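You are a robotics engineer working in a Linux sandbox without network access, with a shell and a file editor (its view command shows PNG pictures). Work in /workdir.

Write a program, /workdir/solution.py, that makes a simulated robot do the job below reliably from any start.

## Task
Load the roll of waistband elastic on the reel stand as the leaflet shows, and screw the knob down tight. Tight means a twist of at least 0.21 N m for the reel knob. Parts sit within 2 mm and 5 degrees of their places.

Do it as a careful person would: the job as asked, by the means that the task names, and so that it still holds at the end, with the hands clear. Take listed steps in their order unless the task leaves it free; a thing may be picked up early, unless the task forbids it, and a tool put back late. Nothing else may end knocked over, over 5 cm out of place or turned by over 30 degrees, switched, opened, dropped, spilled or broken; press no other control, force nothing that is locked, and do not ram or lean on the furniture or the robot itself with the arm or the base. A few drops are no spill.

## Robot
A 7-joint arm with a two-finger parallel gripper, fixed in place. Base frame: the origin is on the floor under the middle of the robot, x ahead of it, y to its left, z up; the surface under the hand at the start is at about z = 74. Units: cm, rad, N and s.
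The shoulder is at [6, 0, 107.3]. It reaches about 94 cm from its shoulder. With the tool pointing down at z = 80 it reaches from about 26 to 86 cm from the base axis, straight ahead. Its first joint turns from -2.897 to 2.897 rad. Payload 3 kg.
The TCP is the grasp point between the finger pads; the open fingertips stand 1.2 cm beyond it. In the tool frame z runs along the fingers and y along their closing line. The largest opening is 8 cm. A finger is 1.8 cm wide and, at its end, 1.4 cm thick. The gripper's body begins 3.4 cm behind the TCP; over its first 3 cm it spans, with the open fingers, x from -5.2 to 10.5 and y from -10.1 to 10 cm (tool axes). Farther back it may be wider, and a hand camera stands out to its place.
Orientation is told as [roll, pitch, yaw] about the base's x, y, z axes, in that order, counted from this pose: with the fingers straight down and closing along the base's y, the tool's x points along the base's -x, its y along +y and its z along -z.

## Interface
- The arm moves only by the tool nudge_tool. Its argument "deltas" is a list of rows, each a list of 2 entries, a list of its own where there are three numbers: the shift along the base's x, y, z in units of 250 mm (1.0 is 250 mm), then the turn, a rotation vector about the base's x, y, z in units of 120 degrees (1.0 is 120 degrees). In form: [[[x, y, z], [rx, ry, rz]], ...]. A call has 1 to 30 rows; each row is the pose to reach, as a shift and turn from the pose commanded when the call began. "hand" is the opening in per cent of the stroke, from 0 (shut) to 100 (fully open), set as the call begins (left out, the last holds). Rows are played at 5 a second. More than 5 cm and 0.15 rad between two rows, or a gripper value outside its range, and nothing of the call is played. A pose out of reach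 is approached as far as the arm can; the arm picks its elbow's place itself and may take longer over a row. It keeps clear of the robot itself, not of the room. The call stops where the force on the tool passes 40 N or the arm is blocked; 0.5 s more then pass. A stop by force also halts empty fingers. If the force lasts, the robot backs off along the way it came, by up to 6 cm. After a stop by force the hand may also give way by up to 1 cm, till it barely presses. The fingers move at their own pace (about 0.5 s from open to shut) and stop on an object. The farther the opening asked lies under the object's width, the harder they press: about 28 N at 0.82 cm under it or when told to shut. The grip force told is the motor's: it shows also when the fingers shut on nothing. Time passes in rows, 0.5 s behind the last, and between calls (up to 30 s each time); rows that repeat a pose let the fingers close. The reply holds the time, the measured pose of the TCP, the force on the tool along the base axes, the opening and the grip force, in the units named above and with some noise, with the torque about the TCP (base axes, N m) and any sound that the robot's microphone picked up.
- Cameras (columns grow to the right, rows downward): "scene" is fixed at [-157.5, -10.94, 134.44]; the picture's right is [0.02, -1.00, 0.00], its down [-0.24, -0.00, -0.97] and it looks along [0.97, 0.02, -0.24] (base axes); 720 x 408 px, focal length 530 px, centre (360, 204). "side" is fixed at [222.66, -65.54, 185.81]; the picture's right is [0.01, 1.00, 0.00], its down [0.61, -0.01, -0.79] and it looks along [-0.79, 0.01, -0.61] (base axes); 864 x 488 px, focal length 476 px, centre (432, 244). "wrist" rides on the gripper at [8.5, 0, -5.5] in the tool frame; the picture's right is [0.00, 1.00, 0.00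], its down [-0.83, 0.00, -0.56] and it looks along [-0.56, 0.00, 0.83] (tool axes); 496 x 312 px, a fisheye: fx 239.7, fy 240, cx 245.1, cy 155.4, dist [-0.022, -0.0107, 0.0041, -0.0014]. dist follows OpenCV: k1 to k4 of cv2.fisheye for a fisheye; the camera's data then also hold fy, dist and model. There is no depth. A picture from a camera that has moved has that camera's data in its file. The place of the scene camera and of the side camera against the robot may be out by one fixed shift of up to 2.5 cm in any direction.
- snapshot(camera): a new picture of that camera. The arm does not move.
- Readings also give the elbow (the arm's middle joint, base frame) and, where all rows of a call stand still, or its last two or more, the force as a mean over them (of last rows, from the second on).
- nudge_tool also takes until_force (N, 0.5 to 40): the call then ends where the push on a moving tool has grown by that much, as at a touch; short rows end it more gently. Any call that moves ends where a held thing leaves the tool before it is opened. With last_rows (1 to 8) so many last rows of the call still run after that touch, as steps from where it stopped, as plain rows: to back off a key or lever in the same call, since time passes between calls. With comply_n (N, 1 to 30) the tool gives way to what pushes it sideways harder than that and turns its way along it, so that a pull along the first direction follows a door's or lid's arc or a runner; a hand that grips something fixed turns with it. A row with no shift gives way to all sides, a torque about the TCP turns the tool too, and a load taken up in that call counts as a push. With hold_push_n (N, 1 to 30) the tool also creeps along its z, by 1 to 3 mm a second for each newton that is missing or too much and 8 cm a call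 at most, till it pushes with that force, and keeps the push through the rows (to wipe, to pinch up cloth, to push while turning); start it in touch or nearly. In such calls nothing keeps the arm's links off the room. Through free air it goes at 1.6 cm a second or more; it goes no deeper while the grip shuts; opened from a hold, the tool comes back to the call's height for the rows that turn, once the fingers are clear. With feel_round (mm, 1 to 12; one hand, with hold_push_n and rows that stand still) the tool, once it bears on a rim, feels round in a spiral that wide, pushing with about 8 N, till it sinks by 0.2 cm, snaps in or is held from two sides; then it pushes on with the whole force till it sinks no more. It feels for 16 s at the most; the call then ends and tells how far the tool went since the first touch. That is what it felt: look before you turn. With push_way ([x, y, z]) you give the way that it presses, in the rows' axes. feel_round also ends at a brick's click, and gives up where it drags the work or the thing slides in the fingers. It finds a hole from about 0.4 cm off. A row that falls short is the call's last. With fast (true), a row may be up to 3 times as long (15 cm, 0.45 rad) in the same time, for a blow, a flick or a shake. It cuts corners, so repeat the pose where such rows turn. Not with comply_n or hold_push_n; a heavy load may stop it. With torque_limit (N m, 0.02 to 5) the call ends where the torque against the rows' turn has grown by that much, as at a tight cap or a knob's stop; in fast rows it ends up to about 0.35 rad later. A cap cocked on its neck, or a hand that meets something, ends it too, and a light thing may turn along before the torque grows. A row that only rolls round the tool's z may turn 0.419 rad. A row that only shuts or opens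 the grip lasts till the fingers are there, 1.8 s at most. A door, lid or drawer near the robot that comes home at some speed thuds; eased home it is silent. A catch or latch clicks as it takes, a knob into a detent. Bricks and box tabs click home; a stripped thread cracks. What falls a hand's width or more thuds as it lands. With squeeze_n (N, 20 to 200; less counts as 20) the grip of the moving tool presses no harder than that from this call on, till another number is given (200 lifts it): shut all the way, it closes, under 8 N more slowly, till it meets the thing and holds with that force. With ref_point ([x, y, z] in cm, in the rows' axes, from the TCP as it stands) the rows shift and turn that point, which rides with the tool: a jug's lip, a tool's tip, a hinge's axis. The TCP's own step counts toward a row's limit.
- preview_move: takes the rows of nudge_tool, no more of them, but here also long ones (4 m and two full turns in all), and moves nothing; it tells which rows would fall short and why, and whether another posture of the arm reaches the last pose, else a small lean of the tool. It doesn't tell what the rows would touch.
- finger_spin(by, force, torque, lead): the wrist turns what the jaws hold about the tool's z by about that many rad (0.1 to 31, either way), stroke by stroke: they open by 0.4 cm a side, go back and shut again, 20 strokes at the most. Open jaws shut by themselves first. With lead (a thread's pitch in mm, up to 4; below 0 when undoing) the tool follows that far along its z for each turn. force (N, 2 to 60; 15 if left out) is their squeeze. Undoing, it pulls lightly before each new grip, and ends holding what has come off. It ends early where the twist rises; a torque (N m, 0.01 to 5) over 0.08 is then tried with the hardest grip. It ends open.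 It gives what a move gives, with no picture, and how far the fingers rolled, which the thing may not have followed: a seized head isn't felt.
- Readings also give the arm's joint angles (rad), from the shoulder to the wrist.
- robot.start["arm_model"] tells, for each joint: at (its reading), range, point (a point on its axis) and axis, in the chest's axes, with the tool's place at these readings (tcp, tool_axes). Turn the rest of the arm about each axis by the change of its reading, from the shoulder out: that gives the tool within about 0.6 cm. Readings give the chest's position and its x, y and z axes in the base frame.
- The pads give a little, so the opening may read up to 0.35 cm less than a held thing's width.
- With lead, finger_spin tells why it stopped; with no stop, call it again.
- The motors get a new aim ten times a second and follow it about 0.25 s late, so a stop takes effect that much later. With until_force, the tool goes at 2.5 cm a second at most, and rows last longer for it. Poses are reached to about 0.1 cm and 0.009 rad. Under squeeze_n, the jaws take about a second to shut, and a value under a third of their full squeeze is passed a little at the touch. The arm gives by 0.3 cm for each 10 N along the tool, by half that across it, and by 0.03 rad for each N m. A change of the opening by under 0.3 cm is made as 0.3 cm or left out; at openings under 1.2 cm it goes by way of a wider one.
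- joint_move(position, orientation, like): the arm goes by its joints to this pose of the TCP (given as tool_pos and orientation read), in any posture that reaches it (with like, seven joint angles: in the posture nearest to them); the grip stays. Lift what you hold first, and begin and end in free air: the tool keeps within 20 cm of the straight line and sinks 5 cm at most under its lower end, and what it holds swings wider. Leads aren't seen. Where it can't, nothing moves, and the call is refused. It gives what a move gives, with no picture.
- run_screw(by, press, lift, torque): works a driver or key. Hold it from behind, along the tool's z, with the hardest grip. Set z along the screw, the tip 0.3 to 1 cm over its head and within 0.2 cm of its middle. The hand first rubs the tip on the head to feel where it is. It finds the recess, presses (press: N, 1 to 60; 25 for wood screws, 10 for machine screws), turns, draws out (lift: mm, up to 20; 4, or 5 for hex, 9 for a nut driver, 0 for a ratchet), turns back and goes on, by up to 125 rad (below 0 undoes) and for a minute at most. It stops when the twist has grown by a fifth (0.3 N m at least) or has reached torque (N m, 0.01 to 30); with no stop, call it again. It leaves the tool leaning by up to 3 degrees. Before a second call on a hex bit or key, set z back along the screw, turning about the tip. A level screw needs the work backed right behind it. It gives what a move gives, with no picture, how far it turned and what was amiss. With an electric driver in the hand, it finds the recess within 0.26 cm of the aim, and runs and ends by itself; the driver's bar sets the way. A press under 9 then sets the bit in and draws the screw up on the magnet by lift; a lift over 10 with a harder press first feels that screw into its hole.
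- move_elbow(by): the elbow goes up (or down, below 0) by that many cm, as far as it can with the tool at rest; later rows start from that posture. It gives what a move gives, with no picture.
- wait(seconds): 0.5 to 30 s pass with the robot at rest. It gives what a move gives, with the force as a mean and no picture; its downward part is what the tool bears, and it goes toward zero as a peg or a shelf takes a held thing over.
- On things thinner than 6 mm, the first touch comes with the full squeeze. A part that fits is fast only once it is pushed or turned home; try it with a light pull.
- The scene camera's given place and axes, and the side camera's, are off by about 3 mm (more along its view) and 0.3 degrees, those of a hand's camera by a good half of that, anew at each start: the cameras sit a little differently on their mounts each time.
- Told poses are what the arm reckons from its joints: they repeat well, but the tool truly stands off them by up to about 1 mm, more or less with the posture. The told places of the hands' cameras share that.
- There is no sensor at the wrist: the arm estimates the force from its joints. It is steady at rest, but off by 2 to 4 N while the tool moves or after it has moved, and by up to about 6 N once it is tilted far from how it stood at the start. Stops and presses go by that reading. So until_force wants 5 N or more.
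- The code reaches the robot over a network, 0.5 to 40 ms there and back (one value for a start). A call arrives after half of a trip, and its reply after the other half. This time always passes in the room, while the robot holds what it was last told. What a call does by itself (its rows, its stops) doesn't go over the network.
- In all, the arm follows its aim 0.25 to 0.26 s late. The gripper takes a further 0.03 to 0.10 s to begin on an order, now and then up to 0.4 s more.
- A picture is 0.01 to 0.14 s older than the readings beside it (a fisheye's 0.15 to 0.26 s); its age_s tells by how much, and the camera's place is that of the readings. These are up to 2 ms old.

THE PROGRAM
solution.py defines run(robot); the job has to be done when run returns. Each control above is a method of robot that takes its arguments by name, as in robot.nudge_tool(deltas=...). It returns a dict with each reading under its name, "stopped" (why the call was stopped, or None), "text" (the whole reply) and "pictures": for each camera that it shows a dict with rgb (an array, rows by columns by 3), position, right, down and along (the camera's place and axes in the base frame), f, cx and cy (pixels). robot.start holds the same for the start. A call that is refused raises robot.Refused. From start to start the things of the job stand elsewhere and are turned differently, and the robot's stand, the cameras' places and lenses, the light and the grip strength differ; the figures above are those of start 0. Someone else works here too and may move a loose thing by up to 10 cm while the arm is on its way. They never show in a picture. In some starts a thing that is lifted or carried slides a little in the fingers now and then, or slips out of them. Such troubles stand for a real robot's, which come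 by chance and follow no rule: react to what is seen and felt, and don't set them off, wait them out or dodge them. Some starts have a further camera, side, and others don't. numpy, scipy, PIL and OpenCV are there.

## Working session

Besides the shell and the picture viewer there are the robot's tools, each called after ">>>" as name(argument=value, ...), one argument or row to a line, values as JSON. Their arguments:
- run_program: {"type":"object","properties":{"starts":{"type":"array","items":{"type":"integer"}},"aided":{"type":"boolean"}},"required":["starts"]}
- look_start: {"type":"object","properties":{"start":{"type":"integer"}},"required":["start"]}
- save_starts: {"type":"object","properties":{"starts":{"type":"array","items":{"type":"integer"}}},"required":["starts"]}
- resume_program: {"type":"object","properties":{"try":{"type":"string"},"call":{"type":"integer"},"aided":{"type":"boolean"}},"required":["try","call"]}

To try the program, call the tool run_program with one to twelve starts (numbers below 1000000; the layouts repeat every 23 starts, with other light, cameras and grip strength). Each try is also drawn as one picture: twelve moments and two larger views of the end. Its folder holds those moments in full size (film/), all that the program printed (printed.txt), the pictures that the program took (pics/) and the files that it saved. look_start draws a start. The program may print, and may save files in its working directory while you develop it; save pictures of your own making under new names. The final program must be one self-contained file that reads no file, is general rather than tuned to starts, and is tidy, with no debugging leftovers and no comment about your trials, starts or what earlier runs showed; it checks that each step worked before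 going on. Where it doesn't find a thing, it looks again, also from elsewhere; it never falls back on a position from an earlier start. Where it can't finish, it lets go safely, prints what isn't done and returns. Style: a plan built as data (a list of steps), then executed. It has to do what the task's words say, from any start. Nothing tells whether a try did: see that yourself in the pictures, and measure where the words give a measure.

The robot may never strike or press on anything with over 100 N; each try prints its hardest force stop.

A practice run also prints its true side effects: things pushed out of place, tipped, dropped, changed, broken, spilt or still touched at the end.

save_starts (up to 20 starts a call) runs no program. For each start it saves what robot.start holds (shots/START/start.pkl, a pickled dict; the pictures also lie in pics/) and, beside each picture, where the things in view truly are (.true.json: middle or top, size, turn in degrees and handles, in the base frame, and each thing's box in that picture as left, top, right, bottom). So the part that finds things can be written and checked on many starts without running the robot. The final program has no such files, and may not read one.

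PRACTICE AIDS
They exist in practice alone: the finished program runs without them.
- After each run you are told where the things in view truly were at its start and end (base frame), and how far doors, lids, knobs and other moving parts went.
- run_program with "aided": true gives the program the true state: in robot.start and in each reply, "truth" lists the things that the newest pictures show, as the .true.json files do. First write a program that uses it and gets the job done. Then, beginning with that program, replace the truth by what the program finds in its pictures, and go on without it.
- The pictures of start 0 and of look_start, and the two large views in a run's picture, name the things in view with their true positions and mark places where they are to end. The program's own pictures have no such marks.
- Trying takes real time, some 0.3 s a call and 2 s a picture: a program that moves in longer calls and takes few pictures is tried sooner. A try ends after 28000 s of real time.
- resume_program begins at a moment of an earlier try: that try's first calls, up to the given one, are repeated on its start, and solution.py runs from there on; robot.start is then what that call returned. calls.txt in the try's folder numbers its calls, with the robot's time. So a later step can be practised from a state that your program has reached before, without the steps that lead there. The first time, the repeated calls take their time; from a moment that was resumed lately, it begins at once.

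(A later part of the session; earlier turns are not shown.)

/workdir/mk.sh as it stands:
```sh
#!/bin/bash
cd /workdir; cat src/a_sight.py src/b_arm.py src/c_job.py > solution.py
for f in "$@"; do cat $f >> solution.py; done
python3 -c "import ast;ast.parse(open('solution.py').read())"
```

```bash
cd /workdir && cat src/c_job.py
```

```text
# ---------------------------------------------------------------- the job

@dataclass(frozen=True)
class Fitting:
    """How a part is held and where it goes. Heights on the stand count from the stand's foot."""
    width: float         # of what the jaws close on
    offset: float        # from the part's axis to the middle of that
    grip: float          # TCP over the part's foot
    rock: float          # how far the closing jaws may tip it, rad
    skew: float          # how askew it should at most lie in the jaws, rad
    entry: float         # its foot meets what it goes over
    seat: float          # its foot when it is home
    lowest: float        # the TCP, with the hand still clear of the spindle and the core


FITTINGS = {
    LOWER: Fitting(width=2.8, offset=0.0, grip=2.4, rock=0.04, skew=0.2, entry=8.8, seat=3.0, lowest=5.7),
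    CORE: Fitting(width=5.0, offset=0.0, grip=2.2, rock=0.12, skew=0.2, entry=5.6, seat=3.3, lowest=5.7),
    ROLL: Fitting(width=3.1, offset=3.95, grip=2.6, rock=0.47, skew=0.2, entry=5.8, seat=3.3, lowest=7.2),
    UPPER: Fitting(width=2.8, offset=0.0, grip=2.0, rock=0.04, skew=0.2, entry=8.8, seat=5.8, lowest=5.7),
    KNOB: Fitting(width=3.15, offset=0.0, grip=1.8, rock=0.2, skew=0.03, entry=8.8, seat=7.9, lowest=5.7),
}
PITCH = 1.25             # of the stud, mm
TORQUES = (0.3, 0.3, 0.3, 0.3, 0.25, 0.25)      # N m asked of the knob, call by call; tight is 0.21 or more
OVER = STAND.height + 1.5                # a carried part's foot passes over the spindle at this height
CLEAR = TABLE + STAND.height + 4.0       # at this height the fingers pass over everything on the table
ATTEMPTS = 8


class Setback(Exception):
    """A step did not work out, and may be tried again."""


class Stuck(Exception):
    """The job cannot be finished."""


def finger_points(opening):
    """Points on the two fingers, in the tool's axes."""
    return np.array([[x, side * (opening / 2 + y), z] for side in (-1, 1) for x in (-0.9, 0.0, 0.9)
                     for y, z in ((0.0, 1.2), (1.4, 1.2), (1.5, -0.6), (2.6, -3.2))])


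PALM_POINTS = np.array([[x, y, -3.4] for x in np.linspace(-5.2, 10.5, 17) for y in np.linspace(-10.1, 10.1, 21)
                        if abs(x) < 5.3 or abs(y) < 6])


def clearance(points, part, spot):
    """How far the points stay from a part, taken as a disc with a post in its middle."""
    height = (points - spot.foot) @ spot.axis
    distance = np.linalg.norm(points - spot.foot - height[:, None] * spot.axis, axis=1)
    disc = np.maximum(distance - part.radius, height - (part.height if part.radius < 6 else part.face))
    post = np.maximum(distance - 1.4, height - part.height)
    return float(np.minimum(disc, post).min())


def seat_height(part):
    return FITTINGS[part].seat if part in FITTINGS else 0.0


def apart(one, other):
    return float(np.linalg.norm((one.foot - other.foot)[:2]))


class Job:
    """What is known of the table, and the skills that the plan's steps are made of."""

    def __init__(self, robot):
        self.arm = Arm(robot)
        self.known = {}          # where each part was last seen
        self.stack = [STAND]     # what sits on the spindle's axis, from the bottom up
        self.taken_at = {}       # the pose in which each part was taken off the table
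        self.held = None         # the part in the jaws
        self.hold = None         # and where it lies in the tool's axes
        self.spin = 0.0          # of the hand about the fingers

    # ---- looking

    def travel(self, *goals, **options):
        if not self.arm.move(*goals, **options):
            raise Setback('the arm was stopped on its way')

    def go_over(self, pose, **options):
        """Go to a pose by a way that passes over everything on the table."""
        goals = [end.at_height(CLEAR) for end in (self.arm.aim, pose) if end.point[2] < CLEAR - 0.5]
        self.travel(*goals, pose, **options)

    def look(self):
        """A picture, less what the held part hides."""
        view = self.arm.look()
        if self.held:
            view.hide_part(self.held, self.held_spot())
        return view

    def guesses(self, view, part):
        """Places where a part may lie by its colour: on the table, or on the stand and what is on it."""
        if part in self.stack:
            levels = [seat_height(part)]
        elif part in self.taken_at:
            levels = [0.4, FITTINGS[part].entry] + [seat_height(other) + other.face for other in self.stack]
        else:
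            levels = [0.4]
        for level in levels:
            for score, guess in candidates(view, part, TABLE + level):
                from_stand = apart(guess, self.known[STAND]) if STAND in self.known else None
                if not 30 < bearing(guess.foot)[1] < 95:
                    continue
                if level != levels[0] and from_stand > STAND.radius + part.radius:
                    continue
                if part.radius < 5 and (from_stand is None or from_stand > 50):
                    continue
                yield score, guess

    def sight(self, view, part):
        """The likeliest place of a part in a view, or None."""
        found = []
        for score, guess in self.guesses(view, part):
            near = np.linalg.norm(view.origin - guess.foot) < 30
            spot = measure([view], part, guess, 1.2, (2.0, 1.0, 0.1) if near and part is not KNOB else (2.0, 0.5, 0.02))
            if spot.quality > 0.7:
                spot.quality *= score
                found.append(spot)
        return max(found, key=lambda spot: spot.quality, default=None)

    def look_over(self, direction):
        """Note the parts that show from high up in this direction."""
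        self.travel(posed(point_at(direction, 49.0, TABLE + 38.0)), hand=100)
        view = self.look()
        for part in PARTS:
            spot = self.sight(view, part)
            if spot and (part not in self.known or spot.quality > self.known[part].quality):
                self.known[part] = spot
            if spot and part is STAND:
                view.hide(np.vstack([spot.at(height) + 2.0 * spot.spokes(8) for height in (1.0, STAND.height)]))

    def survey(self):
        """Turn until the stand shows, then look about it for the other parts."""
        first = bearing(self.arm.pose.point)[0]
        for direction in first + np.array([0.0, -0.6, 0.6, -1.2, 1.2, -1.8, 1.8]):
            if STAND not in self.known and abs(direction) < 2.4:
                self.look_over(direction)
        if STAND not in self.known:
            raise Stuck('the reel stand was not found')
        for direction in bearing(self.known[STAND].foot)[0] + np.array([0.0, -0.45, 0.45]):
            if len(self.known) < len(PARTS):
                self.look_over(direction)

    def lookouts(self, part):
        """Poses to look for a part from: about where it was, then over the whole table."""
        direction, distance = bearing(self.known.get(part, self.known[STAND]).foot)
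        middle = bearing(self.known[STAND].foot)[0]
        distance = np.clip(distance, 48.0, 72.0)
        if self.held:
            for by in (18.0, -18.0, 26.0, -26.0):
                yield posed(point_at(direction + by / distance, distance - 4.0, TABLE + 18.0))
            return
        yield posed(point_at(direction, distance - 2.0, TABLE + 24.0))
        for distance, height, turns in ((49.0, 38.0, (0.0, -0.45, 0.45)), (68.0, 30.0, (0.35, 0.0, -0.35)),
                                        (40.0, 30.0, (-0.4, 0.4))):
            for by in turns:
                yield posed(point_at(middle + by, distance, TABLE + height))

    def close_look(self, part):
        """Look at a part from just over where it was last seen. Gives the view, or None if it is not there."""
        for _ in range(3):
            last = self.known[part]
            direction, distance = bearing(last.foot)
            height = CLEAR + 2.0 * (apart(last, self.known[STAND]) < STAND.radius)
            self.go_over(posed(point_at(direction, min(distance, 79.0), height), self.spin), hand=100)
            view = self.look()
            spot = self.sight(view, part)
            if not spot:
                return None
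            self.known[part] = spot
            if apart(spot, last) < 3.0:
                return view
        return None

    def find(self, part):
        """Measure a part from close by; where it is gone, search for it."""
        view = self.close_look(part) if part in self.known else None
        for pose in self.lookouts(part):
            if view:
                break
            self.go_over(pose, hand=100)
            spot = self.sight(self.look(), part)
            if spot:
                self.known[part] = spot
                view = self.close_look(part)
        if not view:
            raise Stuck(f'the {part.name} was not found')
        return view

    def calibrate(self, part):
        """Find how far the camera sits from its told place, by measuring one part from several sides."""
        views = [self.find(part)]
        over = self.arm.aim.point
        for spin, lean in ((0.0, -0.4), (1.1, 0.0), (-1.1, 0.0)):
            self.travel(posed(over, spin, lean))
            views.append(self.look())
        spots = [measure([view], part, self.known[part]) for view in views]
        terms = np.vstack([np.c_[np.eye(3), -view.axes.T] for view in views] + [0.1 * np.eye(6)[3:]])
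        feet = np.concatenate([spot.foot for spot in spots] + [np.zeros(3)])
        answer = np.linalg.lstsq(terms, feet, rcond=None)[0]
        if min(spot.quality for spot in spots) < 0.6 or np.abs(terms @ answer - feet).max() > 0.25:
            raise Setback('the pictures of the hand camera do not agree')
        self.arm.camera_error += answer[3:]

    # ---- the stand and what is on it

    def on_stand(self, height):
        return Spot(self.known[STAND].foot + height * UP, UP)

    def seat_of(self, part):
        return self.on_stand(seat_height(part))

    def stand_is_under(self, part, spot):
        """Put the stand, and all that is on it, under a part of the stack that was just measured."""
        self.known[STAND] = Spot(np.r_[spot.at(part.face)[:2], self.known[STAND].foot[2]], UP)
        for other in self.stack[1:]:
            self.known[other] = self.seat_of(other)

    def track_stand(self, view):
        """Measure the stand by the topmost wide rim on it. False if it is not where it was."""
        rim = [part for part in self.stack if part.radius > 6][-1]
        for part in self.stack[self.stack.index(rim) + 1:]:
            view.hide_part(part, self.seat_of(part))
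        spot = measure([view], rim, self.seat_of(rim), 0.8, (1.0, 0.01, 0.002))
        if spot.quality < 0.5 or apart(spot, self.known[STAND]) > 1.0:
            return False
        self.stand_is_under(rim, spot)
        return True

    def find_stand(self):
        """Find the stand anew, with an empty hand or past a held part."""
        top = [part for part in self.stack if part.radius > 5][-1]
        if not self.held:
            self.spin = 0.0
            self.find(top)
            self.stand_is_under(top, self.known[top])
            return
        for pose in self.lookouts(top):
            self.carry(pose)
            spot = self.sight(self.look(), top)
            if spot:
                self.stand_is_under(top, spot)
                return
        raise Setback('the stand does not show past the held part')

    def measure_stand(self):
        self.spin = 0.0
        self.find(STAND)

    # ---- picking up

    def obstacles(self, part, view):
        """What lies about a part: the stack, and the loose parts near it, also as this view shows them."""
        found = [(other, self.seat_of(other)) for other in self.stack]
        for other in PARTS:
            if other is not part and other not in self.stack and other in self.known:
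                if apart(self.known[other], self.known[part]) < other.radius + 18.0:
                    found += [(other, spot) for spot in (self.known[other], self.sight(view, other)) if spot]
        return found

    def plan_grasp(self, part, obstacles):
        """The grasp in reach that keeps the hand clearest and holds the part straightest: (pose, spin)."""
        fitting, spot = FITTINGS[part], self.known[part]
        fingers = finger_points(fitting.width + 1.4)
        floor = part.face if part.radius > 6 else 0.0
        tilt = turn(np.cross(UP, spot.axis))
        wanted = -np.pi / 2 if fitting.offset else 0.0
        options = []
        for spin in np.radians(np.arange(-105, 106, 15)):
            wall = np.copysign(fitting.offset, spin) * (tilt @ posed(spot.foot, spin).axes[:, 1])
            for lean in np.radians(np.arange(0, 27)):
                axes = tilt @ posed(spot.foot, spin, lean).axes
                sunk = -(fingers @ axes.T @ spot.axis).min()
                pose = Pose(spot.at(max(fitting.grip, floor + sunk + 0.15)) + wall, axes)
                if pose.in_reach():
                    break
            skew, rock = np.abs(np.arcsin(spot.axis @ axes[:, :2]))
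            if not pose.in_reach() or rock > fitting.rock:
                continue
            palm = pose.point + PALM_POINTS @ axes.T
            hand = np.vstack([pose.point + fingers @ axes.T, palm])
            room = min([clearance(hand, *other) for other in obstacles] + [palm[:, 2].min() - TABLE - 0.8])
            cost = 4 * max(0.8 - room, 0) + 0.2 * abs(spin - wanted) + 2 * lean + 1.5 * (skew > fitting.skew)
            options.append((cost, spin, pose))
        if not options:
            raise Stuck(f'the {part.name} is out of reach')
        _, spin, pose = min(options, key=lambda option: option[0])
        return pose, spin

    def confirm(self, part, views):
        """Take one more picture of a part on the way to it. Gives how far all of them move its grip."""
        view, last = self.look(), self.known[part]
        alone = measure([view], part, last, 0.4, (0.3, 0.1, 0.02))
        if alone.quality < 0.35 or apart(alone, last) > 0.5:
            raise Setback(f'the {part.name} is no longer where it was')
        views.append(view)
        self.known[part] = measure(views, part, last, 0.2, (1.0, 0.5, 0.01 if part is KNOB else 0.1))
        return self.known[part].at(FITTINGS[part].grip) - last.at(FITTINGS[part].grip)

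    def pick(self, part, view):
        """Take the part that was just measured in this view."""
        fitting, views = FITTINGS[part], [view]
        grasp, self.spin = self.plan_grasp(part, self.obstacles(part, view))
        self.travel(Pose(self.arm.aim.point, grasp.axes), grasp.drawn_back(4.5), hand=(fitting.width + 1.4) / 8 * 100)
        for least in (0.0, 0.15):
            change = self.confirm(part, views)
            grasp = grasp.shifted(change)
            if np.linalg.norm(change) >= least and not self.arm.creep(grasp, pace=0.4, rest=2):
                raise Setback(f'the fingers met something on the way to the {part.name}')
        self.arm.shut()
        if apart(self.known[part], self.known[STAND]) > STAND.radius + part.radius or part not in self.taken_at:
            self.taken_at[part] = grasp
        lying = self.arm.pose.to_tool(self.known[part])
        axis = unit(lying.axis * [1, 0, 1])
        middle = lying.at(fitting.grip) * [1, 0, 1] + [0, np.sign(lying.foot[1]) * fitting.offset, 0]
        self.held, self.hold = part, Spot(middle - fitting.grip * axis, axis)
        self.check_grip()

    def held_spot(self):
        return self.arm.pose.to_base(self.hold)

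    def check_grip(self):
        part = self.held
        if abs(self.arm.gap - FITTINGS[part].width) > 0.6:
            self.known[part], self.held = Spot(np.r_[self.held_spot().foot[:2], TABLE], UP), None
            raise Setback(f'the {part.name} is not in the jaws')

    # ---- carrying and putting on

    def carry(self, *goals):
        arrived = self.arm.move(*goals, pace=2.0)
        self.check_grip()
        if not arrived:
            raise Setback('the arm was stopped on its way')

    def holding_at(self, height):
        """The pose that holds the part upright on the spindle's axis, with its foot at this height."""
        foot = self.on_stand(height).foot
        axes = posed(foot, self.spin).axes
        lean = np.cross(axes @ self.hold.axis, UP)
        axes = turn(unit(lean) * np.arcsin(np.linalg.norm(lean))) @ axes
        pose = Pose(foot - axes @ self.hold.foot, axes)
        if not pose.in_reach(spare=0.0):
            raise Stuck('the spindle is out of reach')
        return pose

    def lifted_to(self, z):
        """The pose straight over this one at which the held part's lowest edge is at least this high."""
        spot = self.held_spot()
        edge = (spot.foot + self.held.radius * spot.spokes(24))[:, 2].min()
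        return self.arm.aim.shifted(max(z - edge, 0.0) * UP)

    def bring_over_stand(self):
        """Carry the part low to the stand's side, then up and over the spindle."""
        away = (self.held_spot().foot - self.known[STAND].foot) * [1, 1, 0]
        spare = np.linalg.norm(away) - self.held.radius - STAND.radius - 1.5
        goals = [self.lifted_to(TABLE + OVER)]
        if spare > 1.5:
            low = self.lifted_to(TABLE + 5.0)
            goals = [low] + [pose.shifted(-spare * unit(away)) for pose in (low, goals[0])]
        self.carry(*goals, self.holding_at(OVER))

    def measure_hold(self, view):
        """See how the held part lies in the jaws now."""
        part = self.held
        sway = (0.03, 0.3, 0.003) if part is KNOB else (0.5, 0.5, 0.1)
        spot = max((measure([view], part, self.held_spot(), reach, sway) for reach in (0.3, 1.0)),
                   key=lambda spot: spot.quality)
        if spot.quality < 0.35:
            raise Setback(f'the {part.name} lies askew in the jaws')
        self.hold = self.arm.pose.to_tool(spot)
        view.hide_part(part, spot)

    def line_up(self, height):
        """Hold the part over the spindle with its foot at this height, by sight."""
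        for leeway in (0.08, 0.08, 0.1, 0.12, 0.15, 0.2, 0.3):
            view = self.arm.look()
            self.measure_hold(view)
            if not self.track_stand(view):
                self.carry(self.lifted_to(TABLE + OVER))
                self.find_stand()
                self.carry(self.holding_at(OVER))
                continue
            spot, goal = self.held_spot(), self.holding_at(height)
            miss = self.on_stand(height).foot - spot.foot
            across, there = np.linalg.norm(miss[:2]), abs(miss[2]) < 0.25
            if there and across < leeway and spot.axis[2] > np.cos(0.04):
                return
            if there:
                goal = goal.shifted(0.5 * (self.arm.aim.point - self.arm.pose.point))
            level = [goal.at_height(max(self.arm.aim.point[2], goal.point[2]))] if across > 0.3 else []
            self.carry(*level, goal)
        raise Setback(f'the {self.held.name} does not line up with the spindle')

    def foot_height(self):
        return self.held_spot().foot[2] - self.known[STAND].foot[2]

    def lower(self, pace):
        """Let the part down toward its seat, as far as it goes and the hand has room. True without a touch."""
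        fitting = FITTINGS[self.held]
        drop = min(self.foot_height() - fitting.seat - 0.05,
                   self.arm.pose.point[2] - self.known[STAND].foot[2] - fitting.lowest)
        arrived = drop < 0.1 or self.arm.creep(self.arm.aim.shifted(-drop * UP), pace)
        self.check_grip()
        return arrived

    def thread_on(self):
        """Slide the held part over the spindle, the hub or the core."""
        entry = FITTINGS[self.held].entry
        for _ in range(3):
            self.line_up(entry + 0.5)
            if not self.lower(0.25) and self.foot_height() > entry - 0.7:
                self.arm.feel_for_hole(8)
                self.arm.move(self.arm.aim.shifted(0.4 * UP), rest=0)
                self.check_grip()
            self.measure_hold(self.arm.look())
            if self.foot_height() < entry - 0.6:
                return
            self.carry(self.lifted_to(TABLE + entry + 1.0))
        raise Setback(f'the {self.held.name} does not go on')

    def let_go(self):
        width = self.arm.gap + (0.45 if FITTINGS[self.held].offset else 1.2)
        self.known[self.held], self.held = self.held_spot(), None
        self.arm.open_to(width)
        self.arm.move(self.arm.aim.at_height(max(self.arm.aim.point[2] + 3.0, CLEAR + 2.0)), pace=1.5, rest=0)

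    def is_home(self, part):
        """Look whether the part sits level on its seat."""
        self.go_over(posed(self.known[STAND].foot, self.spin).at_height(CLEAR + 2.0), hand=100)
        wide = part.radius > 5
        spot = measure([self.look()], part, self.seat_of(part), 0.6, (1.0, 0.5, 0.05 if wide else 0.01))
        miss = spot.foot - self.seat_of(part).foot
        return (spot.quality > 0.6 and np.linalg.norm(miss[:2]) < 0.5 and abs(miss[2]) < (0.2 if wide else 0.35)
                and spot.axis[2] > np.cos(0.06))

    def press_home(self, part):
        """Press a cocked ring down with the open fingertips, one of them on its high side."""
        axis, seat = self.known[part].axis, self.seat_of(part)
        spin = (np.arctan2(axis[1], axis[0]) - bearing(seat.foot)[0]) % np.pi - np.pi / 2
        goal = posed(seat.at(part.height + 1.25), spin)
        self.go_over(goal.at_height(CLEAR - 3.0), hand=100)
        self.arm.creep(goal, force=12)

    def mount(self, part):
        """Put a part in its place on the stand."""
        self.spin = -np.pi / 2 if FITTINGS[part].offset else 0.0
        view = self.find(part)
        centred = apart(self.known[part], self.known[STAND]) < 0.6
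        if centred and FITTINGS[part].offset:
            self.press_home(part)
        elif not centred or self.known[part].foot[2] > self.seat_of(part).foot[2] + 0.3:
            self.pick(part, view)
            self.bring_over_stand()
            self.thread_on()
            self.let_go()
        if not self.is_home(part):
            self.find_stand()
            raise Setback(f'the {part.name} is not home')
        self.stack.append(part)

    # ---- the knob

    def knob_height(self):
        """Look at the knob on the stud: how far it is over its seat, or None if it is not there."""
        view = self.look()
        if not self.track_stand(view):
            return None
        spot = max((measure([view], KNOB_CROWN, self.on_stand(seat_height(KNOB) + over), 0.3, (0.05, 0.5, 0.003))
                    for over in (0.0, 0.35, 0.7)), key=lambda spot: spot.quality)
        return spot.foot[2] - self.seat_of(KNOB).foot[2] if spot.quality > 0.5 else None

    def start_knob(self):
        """Set the knob on the stud and give it its first turn."""
        self.spin = 0.0
        self.pick(KNOB, self.find(KNOB))
        self.bring_over_stand()
        for _ in range(3):
            self.line_up(STAND.height + 0.5)
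            self.lower(0.1)
            found = self.arm.feel_for_hole(5)
            self.check_grip()
            if found:
                break
            self.carry(self.lifted_to(TABLE + STAND.height + 0.8))
        else:
            raise Setback('the knob does not find the stud')
        self.known[KNOB], self.held = self.held_spot(), None
        self.arm.screw(np.pi, TORQUES[0], PITCH)

    def fasten(self):
        """Screw the knob on until it is down on the flange and tight."""
        if KNOB in self.taken_at:
            self.find_stand()
        if KNOB not in self.taken_at or self.knob_height() is None:
            self.start_knob()
        over = self.knob_between_jaws()
        for torque in TORQUES:
            heading = self.arm.pose.axes[:, 1]
            upright = turn(np.arctan2(-heading[0], heading[1]) * UP) @ DOWN
            if not self.arm.creep(Pose(self.seat_of(KNOB).at(max(over, 0.0) + FITTINGS[KNOB].grip), upright)):
                raise Setback('the fingers met something at the knob')
            tight = self.arm.screw(31.0, torque, PITCH)
            over = self.knob_between_jaws()
            if tight and over < 0.2:
                return
        raise Stuck('the knob does not come tight')

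    def knob_between_jaws(self):
        """Open the jaws round the knob and give its height over its seat."""
        self.arm.open_to(FITTINGS[KNOB].width + 1.6)
        over = self.knob_height()
        if over is None:
            raise Setback('the knob is not on the stud')
        return over

    # ---- ending

    def withdraw(self):
        """Take the hand clear, and check the loaded reel once more."""
        self.travel(self.arm.aim.at_height(CLEAR + 2.0))
        self.travel(posed(self.arm.aim.point), hand=100)
        over = self.knob_height()
        self.retire()
        if over is None or over > 0.3:
            raise Stuck('the knob is not down on the reel')

    def retire(self):
        direction, distance = bearing(self.arm.aim.point)
        self.arm.move(posed(point_at(direction, min(distance, 55.0), TABLE + 30.0)))

    def put_back(self):
        """Set the held part down where it was taken from."""
        place = self.taken_at[self.held]
        high = self.lifted_to(TABLE + OVER)
        self.carry(high, place.at_height(max(high.point[2], CLEAR)), place.shifted(2.0 * UP))
        self.arm.creep(place)
        self.let_go()

    def free_hand(self):
        """After a setback: set down what is held, and draw the fingers back."""
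        if self.held:
            with suppress(Setback):
                self.put_back()
                self.find_stand()
                return
        if self.held:
            raise Stuck(f'the {self.held.name} could not be set down')
        self.arm.open_to(self.arm.gap + 0.5)
        if self.arm.aim.point[2] < CLEAR:
            self.arm.move(self.arm.aim.drawn_back(4.0), rest=0)

    def give_up(self):
        """Let go safely, and take the hand clear."""
        with suppress(Setback, Stuck):
            self.free_hand()
        if self.held:
            self.arm.creep(self.arm.aim.at_height(TABLE + 2.0))
            self.let_go()
        self.arm.move(self.arm.aim.at_height(max(self.arm.aim.point[2], CLEAR + 2.0)))
        self.retire()


@dataclass(frozen=True)
class Step:
    title: str
    action: object
    arguments: tuple = ()


PLAN = (
    Step('find the parts', Job.survey),
    Step('check the hand camera', Job.calibrate, (LOWER,)),
    Step('measure the stand', Job.measure_stand),
    Step('put the lower flange on the spindle', Job.mount, (LOWER,)),
    Step('put the core over its hub', Job.mount, (CORE,)),
    Step('put the roll over the core', Job.mount, (ROLL,)),
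    Step('put the upper flange on', Job.mount, (UPPER,)),
    Step('screw the knob down tight', Job.fasten),
    Step('take the hand clear and check the reel', Job.withdraw),
)


def carry_out(job, step):
    """Do a step, and do it again after a setback."""
    for _ in range(ATTEMPTS):
        try:
            return step.action(job, *step.arguments)
        except Setback as setback:
            print(f'Trying again: {setback}.')
            job.free_hand()
    raise Stuck('too many setbacks')


def run(robot):
    job = Job(robot)
    for number, step in enumerate(PLAN):
        try:
            carry_out(job, step)
        except (Stuck, robot.Refused) as trouble:
            print(f'Stopped: {trouble}. Not done: ' + '; '.join(left.title for left in PLAN[number:]) + '.')
            with suppress(robot.Refused):
                job.give_up()
            return
        print(f'Done: {step.title}.')
```

```bash
cd /workdir && ./mk.sh && cat dev/hook.py dev/nospin.py dev/sum.sh dev/evalfit.py dev/ev.py && cat /tmp/expA.py && ls runs && nproc && free -g
```

```text
import pickle as _pk, builtins as _b, sys as _sys, traceback as _tb
_LOG = open('log.txt', 'w'); _T = {}; _N = [0]; _JOB = [None]
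def _log(*a): _b.print(*a, file=_LOG, flush=True)
def print(*a):
    _log('PRINT', *a)
    if not str(a[0]).startswith('Done: '): _b.print(*a)
np.set_printoptions(precision=2, suppress=True)
def _who():
    f = _sys._getframe(2); names = []
    while f and len(names) < 9:
        if f.f_code.co_name not in ('<genexpr>', '<listcomp>', 'play', 'move', 'call', 'run', '_run'): names.append(f.f_code.co_name)
        f = f.f_back
    return '<'.join(names[:3])
_KNOWN = ('stopped', 'text', 'clock', 'tool_pos', 'orientation', 'force', 'torque', 'finger_gap', 'grasp_force', 'joint angles', 'elbow', "joints allow a turn about the tool's z of", 'chest position', 'chest axes', 'truth', 'pictures', 'mean force')
class _Robot:
    def __init__(s, r): s._r = r; s.start = r.start; s.Refused = r.Refused; s.last = r.start; s.truth(r.start, 'start')
    def truth(s, r, tag):
        for t in r.get('truth') or []:
            o = _T.get(t['name']); _T[t['name']] = t
            if t['name'] in [p.name for p in PARTS] or 'board' in t['name'] or 'leaflet' in t['name']:
                if o is None or np.abs(np.subtract(o['centre'], t['centre'])).max() > 0.15 or abs(o['tilt'] - t['tilt']) > 1:
                    rel = ''
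                    if _JOB[0] and _JOB[0].held and _JOB[0].held.name == t['name']:
                        p = Pose(np.array(s.last['tool_pos']), Rotation.from_euler('xyz', s.last['orientation']).as_matrix() @ DOWN); rel = 'in hand %s' % ((t['centre'] - p.point) @ p.axes)
                    _log('      TRUE', t['name'], t['centre'], 'tilt', t['tilt'], 'yaw', t['yaw'], t['foot_top_z'], rel)
    def __getattr__(s, name):
        def call(**kw):
            r = getattr(s._r, name)(**kw); who = _who()
            if name == 'snapshot':
                j = _JOB[0]
                _pk.dump(dict(pic=r['pictures'][kw['camera']], truth=r.get('truth'), state={k: v for k, v in s.last.items() if k != 'pictures'}, err=j.arm.camera_error.copy() if j else None, who=who, held=j.held.name if j and j.held else None), open('snap_%03d.pkl' % _N[0], 'wb'))
                _log('snap', _N[0], who); _N[0] += 1
            elif 'tool_pos' in r:
                s.last = r
                _log('%.1f' % r['clock'], who, len(kw.get('deltas', [])), {k: (round(v, 2) if isinstance(v, float) else v) for k, v in kw.items() if k != 'deltas'}, r['tool_pos'], r['orientation'], 'F', r['force'], 'Mz', r['torque'][2], 'gap', r['finger_gap'], 'STOP %s' % r['stopped'] if r['stopped'] else '', {k: v for k, v in r.items() if k not in _KNOWN} or '')
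            s.truth(r, name)
            return r
        return call
_measure = measure
def measure(views, part, guess, *a, **k):
    m = _measure(views, part, guess, *a, **k); t = _T.get(part.name)
    _log('   fit', part.name, _who.__call__() if 0 else _sys._getframe(1).f_code.co_name, len(views), m.foot, 'tilt', np.degrees(m.axis[:2]), 'q %.2f' % m.quality, 'moved', m.foot - guess.foot, 'err %s' % (m.at(part.height / 2) - [*t['centre'][:2], np.mean(t['foot_top_z']) if not t['tilt'] else t['centre'][2]]) if t else '')
    return m
_init = Job.__init__
def _init2(self, robot): _init(self, robot); _JOB[0] = self
Job.__init__ = _init2
_run = run
def run(robot):
    try: _run(_Robot(robot))
    except Exception: _log(_tb.format_exc()); raise
    _log('camera error', _JOB[0].arm.camera_error)


def _short(self):
    if KNOB in self.taken_at: self.find_stand()
    self.start_knob()
    print('knob over seat', self.knob_between_jaws())
    self.arm.move(self.arm.aim.at_height(CLEAR + 4))
PLAN = PLAN[:-2] + (Step('knob started', _short),)
#!/bin/bash
# summary of logs: prints, stops, final clock
for d in "$@"; do echo "== $d"; awk '/^[0-9]+\.[0-9] /{t=$1} /^PRINT/{ if ($0 !~ /Done:/) print t, $0; else printf "%s ", t} /STOP/ && !/force on the tool changed/ && !/it sank/ {s=$0; sub(/.*STOP/,"",s); print "\n  ", $1, $2, "STOP", substr(s,1,70)} /Traceback|Error/{print}' $d/log.txt; echo; done
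import sys; sys.path.insert(0,'/workdir/dev')
from ev import *
import dataclasses
def snaps(pat):
    for f in sorted(glob.glob(f'/workdir/runs/{pat}/snap_*.pkl')):
        d=pickle.load(open(f,'rb'))
        if not d.get('truth'): continue
        pic=dict(d['pic'])
        if d.get('err') is not None: pic['position']=pic['position']+d['err']@np.array([pic['right'],pic['down'],pic['along']])
        yield f,d,mk(pic,d['state']),{t['name']:t for t in d['truth']}
if __name__=='__main__':
    S=list(snaps('010_*'))
    bias={}
    for f,d,v,T in S:
        for p in (LOWER,UPPER):
            if p.name in T and not T[p.name]['tilt'] and np.linalg.norm(v.origin-true(T,p).foot)<22:
                s=measure([v],p,true(T,p),0.4,(1,.5,.02))
                if s.quality>.9: bias.setdefault(f.split('/')[-2],[]).append(s.foot-true(T,p).foot)
    bias={k:np.mean(b,0) for k,b in bias.items()}; print(bias)
    def test(p,who):
        out={}
        rng=np.random.default_rng(0)
        for f,d,v,T in S:
            if p.name not in T or T[p.name]['tilt']>1 or not any(w in d['who'] for w in who): continue
            t=true(T,p); dist=np.linalg.norm(v.origin-t.foot)
            if 'survey' not in d['who'] and np.linalg.norm((d['state']['tool_pos']-t.foot)[:2])>(10 if p.name==ROLL.name else 3): continue
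            if 'is_home' in d['who'] and p.name==CORE.name and T.get('elastic roll',{'centre':[0,0,0]})['centre'][2]>78: continue
            if 'line_up' in d['who'] and d['held']!=p.name: continue
            if 'is_home' in d['who'] and T.get('upper flange') and T['upper flange']['centre'][2]>79: continue
            g=Spot(t.foot+rng.normal(0,.2,3),UP)
            s=measure([v],p,g,1.0,(2,.5,.03) if dist>30 else (1,.5,.01) if p.name==KNOB.name or 'is_home' in d['who'] else (2,1,.1))
            k=[w for w in who if w in d['who']][0]
            out.setdefault(k,[]).append(np.r_[s.at(p.face)-t.at(p.face)-bias[f.split('/')[-2]],np.degrees(s.axis[:2]),s.quality])
        for k,a in out.items():
            a=np.array(a); print('  %-10s n%2d'%(k,len(a)),'xy %.2f z %+.2f±%.2f tilt %.1f q %.2f min %.2f'%(np.sqrt((a[:,:2]**2).sum(1).mean()),a[:,2].mean(),a[:,2].std(),np.sqrt((a[:,3:5]**2).sum(1).mean()),a[:,5].mean(),a[:,5].min()))
    W=('survey','close_look','confirm','line_up','is_home')
    for p in (ROLL,CORE,KNOB): print(p.name); test(p,W)
import sys, glob, json, pickle, time; sys.path.insert(0,'/workdir/src')
from a_sight import *
R0=np.diag([-1.,1.,-1.])
def mk(pic,st):
    return View(pic,np.array(st['tool_pos'],float),Rotation.from_euler('xyz',st['orientation']).as_matrix()@R0,st['finger_gap'])
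def load(f):
    d=pickle.load(open(f,'rb')); return mk(d['pic'],d['state']),{t['name']:t for t in d['truth'] or []}
def shot(s):
    d=pickle.load(open(f'/workdir/shots/{s}/start.pkl','rb')); g=glob.glob(f'/workdir/shots/{s}/pics/*wrist*.true.json')
    return mk(d['pictures']['wrist'],d),{t['name']:t for t in json.load(open(g[0]))['things']}
def true(T,p):
    t=T[p.name]; z=np.mean(t['foot_top_z'])-p.height/2 if not t['tilt'] else t['centre'][2]-p.height/2
    return Spot(np.array([*t['centre'][:2],z]),UP)
def draw(v,items,scale=2,mask=True):
    im=v.image.copy()
    if mask: im[v.clear==0]=im[v.clear==0]*0.6+[0,60,0]
    im=cv2.resize(im.clip(0,255).astype(np.uint8),None,fx=scale,fy=scale,interpolation=cv2.INTER_CUBIC)
    for p,s in items:
        for view,h,arms,pix,ac,w,span in edge_points(v,p,s,0):
            for q in v.project(s.at(h)+arms): cv2.circle(im,tuple(((q+.5)*scale-.5).round().astype(int)),1,(255,0,255),-1)
    return im
def sheet(ims,cols,out='/tmp/a.png'):
    while len(ims)%cols: ims.append(0*ims[0])
    cv2.imwrite(out,np.vstack([np.hstack(ims[i:i+cols]) for i in range(0,len(ims),cols)])[...,::-1])
def zoom(v,p,s,reach=0.0,size=600,pad=12):
    E=edge_points(v,p,s,reach); P=np.vstack([v.project(s.at(c.height)+c.radius*s.spokes(24)) for c in p.circles])
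    c=(P.min(0)+P.max(0))/2; half=(P.max(0)-P.min(0)).max()/2+pad; k=size/(2*half)
    M=np.array([[k,0,size/2-k*c[0]],[0,k,size/2-k*c[1]]])
    im=v.image.copy(); im[v.clear==0]=im[v.clear==0]*0.7+[0,40,0]
    im=cv2.warpAffine(im,M,(size,size),flags=cv2.INTER_CUBIC).clip(0,255).astype(np.uint8)
    f=lambda q: tuple((M@[*q,1]).round().astype(int))
    for view,h,arms,pix,ac,w,span in E:
        for q,e,ww in zip(v.project(s.at(h)+arms),pix,w):
            cv2.circle(im,f(q),1,(255,0,255),-1)
            if ww>0: cv2.circle(im,f(e),2,(0,255,0) if ww>.6 else (255,128,0),1)
    return im


import pickle
def tipped(point, spin, tip):
    return Pose(point, posed(point, spin).axes @ turn([0, tip, 0]))
def run(robot):
    arm = Arm(robot); n = [0]
    def show(tag):
        r = robot.snapshot(camera='wrist'); T = {t['name']: t for t in r.get('truth') or []}
        pickle.dump(dict(pic=r['pictures']['wrist'], truth=r.get('truth'), state={k: v for k, v in arm.reading.items() if k != 'pictures'}, err=np.array([-0.01, 0.08, -0.18]), who=tag, held=None), open('snap_%03d.pkl' % n[0], 'wb')); n[0] += 1
        k = T.get('reel knob'); print('  snap', tag, k and (k['centre'], k['tilt'], k['yaw'], k['foot_top_z']), flush=True)
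        return k
    def say(tag):
        r = arm.reading; print(tag, r['tool_pos'], 'F', r['force'], 'gap', r['finger_gap'], (r['stopped'] or '')[:60], 'q', r['joint angles'], flush=True)
    P = lambda *a: np.array(a, float)
    arm.move(arm.aim.shifted(4 * UP), posed(P(75, -9, 89)), posed(P(75, -9, 77.5)))
    arm.creep(posed(P(75, -9, 76.5))); arm.open_to(5); arm.move(arm.aim.shifted(8 * UP)); show('set')
    for y, tips in ((2.0, (-20, -27, -34)), (-9.0, (45, 58, 66, 74))):
        for tip in tips:
            arm.move(tipped(P(60, y, 82), np.pi / 2, np.radians(tip)), tipped(P(60, y, 79.3), np.pi / 2, np.radians(tip)), hand=45); say('over %d' % tip)
            arm.creep(arm.aim.at_height(75.5), pace=0.25); say('   touch')
            arm.move(arm.aim.at_height(82), rest=0)
    def inspect(tag, c):
        for spin in (0.0, -1.0, 1.0):
            pose = posed(P(c[0], c[1], 86.8 if spin == 0 else 81.5), spin)
            arm.move(pose.shifted(3.0 * pose.axes[:, 0] * (spin != 0)), hand=100); k = show(tag) 
        return k
    arm.move(posed(P(75, -9, 85)))
    k = inspect('upright', (75, -9))
    for name, a, b in (('lean', -20, 32), ('side', -20, 18), ('down', -20, 70)):
        c = P(k['centre'][0] - 0.05, k['centre'][1] + 0.1, 76.42)
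        g = tipped(c, np.pi / 2, np.radians(a))
        arm.move(g.at_height(82), g.drawn_back(3), hand=62); arm.creep(g); arm.shut(); say('held')
        e = tipped(P(62, -4, 76.0), np.pi / 2, np.radians(b))
        arm.move(arm.aim.shifted(3 * UP), e.at_height(79.5), pace=2); arm.creep(e, pace=0.2); say('down ' + name)
        arm.open_to(5); arm.move(arm.aim.shifted(6 * UP))
        k = inspect(name, (62, -4))
002_start1
004_start5
005_start20
006_start20
007_start20
008_start20
009_start46
009_start48
009_start56
009_start59
009_start61
009_start65
010_start46
010_start48
010_start59
010_start61
011_start5
011_start59
012_start5
013_start5
014_start5
015_start70
015_start73
015_start75
015_start78
015_start79
015_start83
015_start88
015_start90
016_start5
2
               total        used        free      shared  buff/cache   available
Mem:               3           0           3           0           0           3
Swap:              0           0           0
```

View /workdir/start0/pics/000_wrist.png

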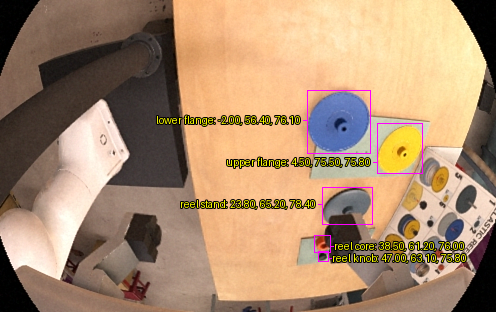

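View /workdir/start0/pics/000_scene.png

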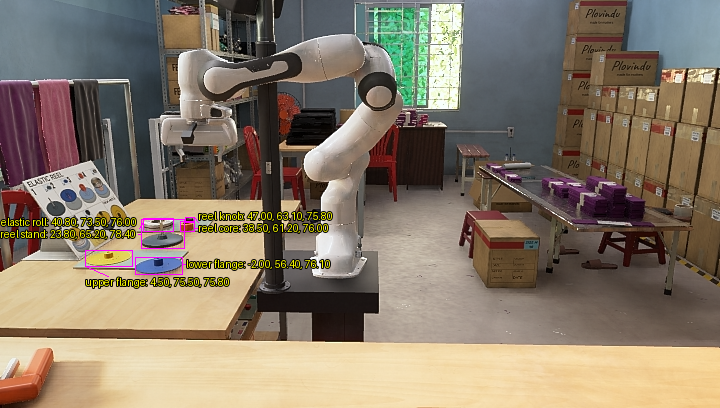

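```bash
cd /workdir && ./mk.sh dev/hook.py
```

```text
(no output)
```

>>> run_program(
  starts=[1000,1001,1002,1003,1004,1005],
)

```text
start 1000: the program ran to its end; ended at 364 s after 126 calls; force stops 0; side effects: none; picture: runs/017_start1000/film.png
truly, at the start (base frame, cm): reel stand middle [64.1, -35.9, 78.4], turned -92.0 degrees; lower flange middle [51.5, -7.1, 76.1], turned -151.0 degrees; reel core middle [53.5, -51.0, 76.0], turned -90.0 degrees; elastic roll middle [72.5, -58.0, 76.0], turned -85.0 degrees; upper flange middle [70.5, -12.8, 75.8], turned -90.0 degrees; reel knob middle [53.6, -57.5, 75.8], turned 78.0 degrees
truly, at the end (base frame, cm): reel stand middle [64.1, -35.9, 78.4], turned -93.0 degrees; lower flange middle [64.1, -35.9, 78.3], turned -168.0 degrees; reel core middle [64.2, -35.9, 78.5], turned -74.0 degrees; elastic roll middle [64.2, -35.9, 78.5], turned -71.0 degrees; upper flange middle [64.1, -35.9, 80.8], turned -103.0 degrees; reel knob middle [64.1, -35.9, 82.9], turned 64.0 degrees; flange board middle [62.5, -12.8, 74.4], turned -90.0 degrees; elastic board middle [61.0, -54.5, 74.4], turned -90.0 degrees; leaflet middle [89.5, -34.5, 87.3], turned -90.0 degrees
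Trying again: the upper flange is not in the jaws.

start 1001: the program ran to its end; ended at 361 s after 120 calls; force stops 0; side effects: none; picture: runs/017_start1001/film.png
truly, at the start (base frame, cm): reel stand middle [62.5, -28.5, 78.4], turned -83.0 degrees; lower flange middle [53.1, -1.4, 76.1], turned -80.0 degrees; reel core middle [53.2, -43.1, 76.0], turned 79.0 degrees; elastic roll middle [68.4, -57.3, 76.0], turned 97.0 degrees; upper flange middle [70.5, -9.5, 75.8], turned -90.0 degrees; reel knob middle [56.7, -53.3, 75.8], turned -54.0 degrees
truly, at the end (base frame, cm): reel stand middle [62.5, -28.5, 78.4], turned -83.0 degrees; lower flange middle [62.4, -28.6, 78.3], turned -105.0 degrees; reel core middle [62.4, -28.6, 78.5], turned 100.0 degrees; elastic roll middle [62.3, -28.6, 78.5], turned 116.0 degrees; upper flange middle [62.4, -28.6, 80.8], turned -109.0 degrees; reel knob middle [62.5, -28.5, 82.9], turned -54.0 degrees; flange board middle [62.5, -9.5, 74.4], turned -90.0 degrees; elastic board middle [61.0, -49.5, 74.4], turned -90.0 degrees; leaflet middle [89.5, -29.5, 87.3], turned -90.0 degrees

start 1002: the program ran to its end; ended at 345 s after 126 calls; force stops 0; side effects: none; picture: runs/017_start1002/film.png
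truly, at the start (base frame, cm): reel stand middle [64.8, -40.4, 78.4], turned -168.0 degrees; lower flange middle [54.5, -19.5, 76.1], turned -90.0 degrees; reel core middle [53.8, -55.6, 76.0], turned -90.0 degrees; elastic roll middle [70.4, -61.1, 76.0], turned -58.0 degrees; upper flange middle [70.5, -19.5, 75.8], turned -90.0 degrees; reel knob middle [55.3, -63.7, 75.8], turned -53.0 degrees
truly, at the end (base frame, cm): reel stand middle [64.7, -40.3, 78.4], turned -168.0 degrees; lower flange middle [64.6, -40.4, 78.3], turned -103.0 degrees; reel core middle [64.5, -40.3, 78.5], turned -74.0 degrees; elastic roll middle [64.5, -40.4, 78.5], turned -52.0 degrees; upper flange middle [64.6, -40.4, 80.8], turned -108.0 degrees; reel knob middle [64.7, -40.3, 82.9], turned -61.0 degrees; flange board middle [62.5, -19.5, 74.4], turned -90.0 degrees; elastic board middle [61.3, -59.2, 74.4], turned -90.0 degrees; leaflet middle [89.5, -39.5, 87.3], turned -90.0 degrees
Trying again: the reel core is no longer where it was.

start 1003: the program ran to its end; ended at 338 s after 118 calls; force stops 0; side effects: none; picture: runs/017_start1003/film.png
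truly, at the start (base frame, cm): reel stand middle [62.6, -39.1, 78.4], turned -102.0 degrees; lower flange middle [50.8, -20.7, 76.1], turned -171.0 degrees; reel core middle [53.5, -56.0, 76.0], turned -90.0 degrees; elastic roll middle [71.4, -56.1, 76.0], turned 82.0 degrees; upper flange middle [70.5, -19.5, 75.8], turned -90.0 degrees; reel knob middle [53.5, -64.0, 75.8], turned -90.0 degrees; flange board middle [62.5, -19.5, 74.4], turned -90.0 degrees
truly, at the end (base frame, cm): reel stand middle [62.6, -39.2, 78.4], turned -102.0 degrees; lower flange middle [62.5, -39.1, 78.3], turned 180.0 degrees; reel core middle [62.5, -39.1, 78.5], turned -76.0 degrees; elastic roll middle [62.5, -39.1, 78.5], turned 88.0 degrees; upper flange middle [62.6, -39.2, 80.8], turned -108.0 degrees; reel knob middle [62.6, -39.2, 82.9], turned -79.0 degrees; flange board middle [62.5, -19.5, 74.4], turned -90.0 degrees; elastic board middle [61.0, -59.5, 74.4], turned -90.0 degrees; leaflet middle [89.5, -39.5, 87.3], turned -90.0 degrees

start 1004: the program ran to its end; ended at 353 s after 119 calls; force stops 0; side effects: none; picture: runs/017_start1004/film.png
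truly, at the start (base frame, cm): reel stand middle [58.4, -32.7, 78.4], turned -89.0 degrees; lower flange middle [51.6, -5.5, 76.0], turned -24.0 degrees; reel core middle [56.3, -49.8, 76.0], turned -98.0 degrees; elastic roll middle [67.1, -61.7, 76.0], turned -133.0 degrees; upper flange middle [70.5, -11.5, 75.8], turned -5.0 degrees; reel knob middle [63.5, -47.5, 75.8], turned -129.0 degrees
truly, at the end (base frame, cm): reel stand middle [58.4, -32.7, 78.4], turned -90.0 degrees; lower flange middle [58.4, -32.7, 78.3], turned -49.0 degrees; reel core middle [58.3, -32.7, 78.5], turned -86.0 degrees; elastic roll middle [58.4, -32.7, 78.5], turned -121.0 degrees; upper flange middle [58.4, -32.7, 80.8], turned -28.0 degrees; reel knob middle [58.4, -32.7, 82.9], turned -154.0 degrees; flange board middle [62.5, -14.5, 74.4], turned -90.0 degrees; elastic board middle [63.2, -54.3, 74.4], turned -98.0 degrees; leaflet middle [89.5, -34.5, 87.3], turned -90.0 degrees

start 1005: the program ran to its end; ended at 355 s after 114 calls; force stops 0; side effects: none; picture: runs/017_start1005/film.png
truly, at the start (base frame, cm): reel stand middle [63.9, -20.2, 78.4], turned 168.0 degrees; lower flange middle [50.8, 8.6, 76.1], turned -70.0 degrees; reel core middle [54.6, -36.8, 76.0], turned 0.0 degrees; elastic roll middle [69.1, -47.4, 76.0], turned 51.0 degrees; upper flange middle [71.0, -1.5, 75.8], turned 93.0 degrees; reel knob middle [53.5, -44.0, 75.8], turned -90.0 degrees; flange board middle [62.5, 0.5, 74.4], turned -90.0 degrees
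truly, at the end (base frame, cm): reel stand middle [63.9, -20.2, 78.4], turned 168.0 degrees; lower flange middle [63.9, -20.2, 78.3], turned -101.0 degrees; reel core middle [63.8, -20.1, 78.5], turned 18.0 degrees; elastic roll middle [63.8, -20.1, 78.5], turned 69.0 degrees; upper flange middle [63.8, -20.2, 80.8], turned 75.0 degrees; reel knob middle [63.9, -20.2, 82.9], turned -118.0 degrees; flange board middle [62.5, 0.5, 74.4], turned -90.0 degrees; elastic board middle [61.0, -39.5, 74.4], turned -90.0 degrees; leaflet middle [89.5, -19.5, 87.3], turned -90.0 degrees
```

```bash
cd /workdir && dev/sum.sh runs/017_* | cut -c1-200; grep -h "screw" runs/017_start1000/log.txt | cut -c1-600; cat runs/017_start1000/printed.txt
```

```text
== runs/017_start1000
8.8 24.5 28.8 55.4 78.0 105.2 
   118.5 carry<bring_over_stand<mount STOP  stopped in row 6: the held thing left the tool; the commanded pose is
118.5 PRINT Trying again: the upper flange is not in the jaws.
143.4 
   356.0 screw<fasten<carry_out STOP  the twist at the wrist rose to the torque asked for {'fingers rolled'
356.7 364.3 
== runs/017_start1001
7.1 23.1 27.6 53.9 76.4 119.8 145.4 
   354.2 screw<fasten<carry_out STOP  the twist at the wrist rose to the torque asked for {'fingers rolled'
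354.9 361.3 
== runs/017_start1002
3.4 19.7 23.5 49.7 54.3 PRINT Trying again: the reel core is no longer where it was.
78.7 105.1 131.5 
   338.0 screw<fasten<carry_out STOP  the twist at the wrist rose to the torque asked for {'fingers rolled'
338.7 345.2 
== runs/017_start1003
2.8 18.7 22.6 48.0 71.2 97.2 123.4 
   329.6 screw<fasten<carry_out STOP  the twist at the wrist rose to the torque asked for {'fingers rolled'
330.4 337.5 
== runs/017_start1004
8.2 24.4 28.9 51.3 75.5 103.6 128.7 
   341.2 screw<fasten<carry_out STOP  the twist at the wrist rose to the torque asked for {'fingers rolled'
341.9 353.3 
== runs/017_start1005
1.8 17.3 21.9 49.4 72.5 99.5 124.2 
   349.1 screw<fasten<carry_out STOP  the twist at the wrist rose to the torque asked for {'fingers rolled'
349.9 354.9 
183.3 screw<start_knob<fasten 0 {'by': 3.14, 'force': 15, 'torque': 0.3, 'lead': 1.25} [64.09, -35.88, 84.3] [-0.003, 0.005, -0.573] F [0.5, -1.1, -1.1] Mz 0.01 gap 4.83  {'fingers rolled': 3.142, 'strokes': 3}
249.6 screw<fasten<carry_out 0 {'by': 31.0, 'force': 15, 'torque': 0.3, 'lead': 1.25} [64.11, -35.84, 83.95] [-0.007, 0.014, -2.676] F [0.1, 0.0, -1.6] Mz -0.09 gap 4.79  {'fingers rolled': 17.802, 'strokes': 7}
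314.7 screw<fasten<carry_out 0 {'by': 31.0, 'force': 15, 'torque': 0.3, 'lead': 1.25} [64.1, -35.87, 83.7] [-0.014, -0.009, -2.681] F [-1.0, -1.1, -1.3] Mz -0.07 gap 4.79  {'fingers rolled': 15.708, 'strokes': 6}
356.0 screw<fasten<carry_out 0 {'by': 31.0, 'force': 15, 'torque': 0.3, 'lead': 1.25} [64.1, -35.84, 83.68] [0.0, -0.002, -1.817] F [0.0, 0.7, -1.8] Mz -0.09 gap 4.79 STOP the twist at the wrist rose to the torque asked for {'fingers rolled': 4.032, 'strokes': 5}
PRINT Done: screw the knob down tight.
Trying again: the upper flange is not in the jaws.
```

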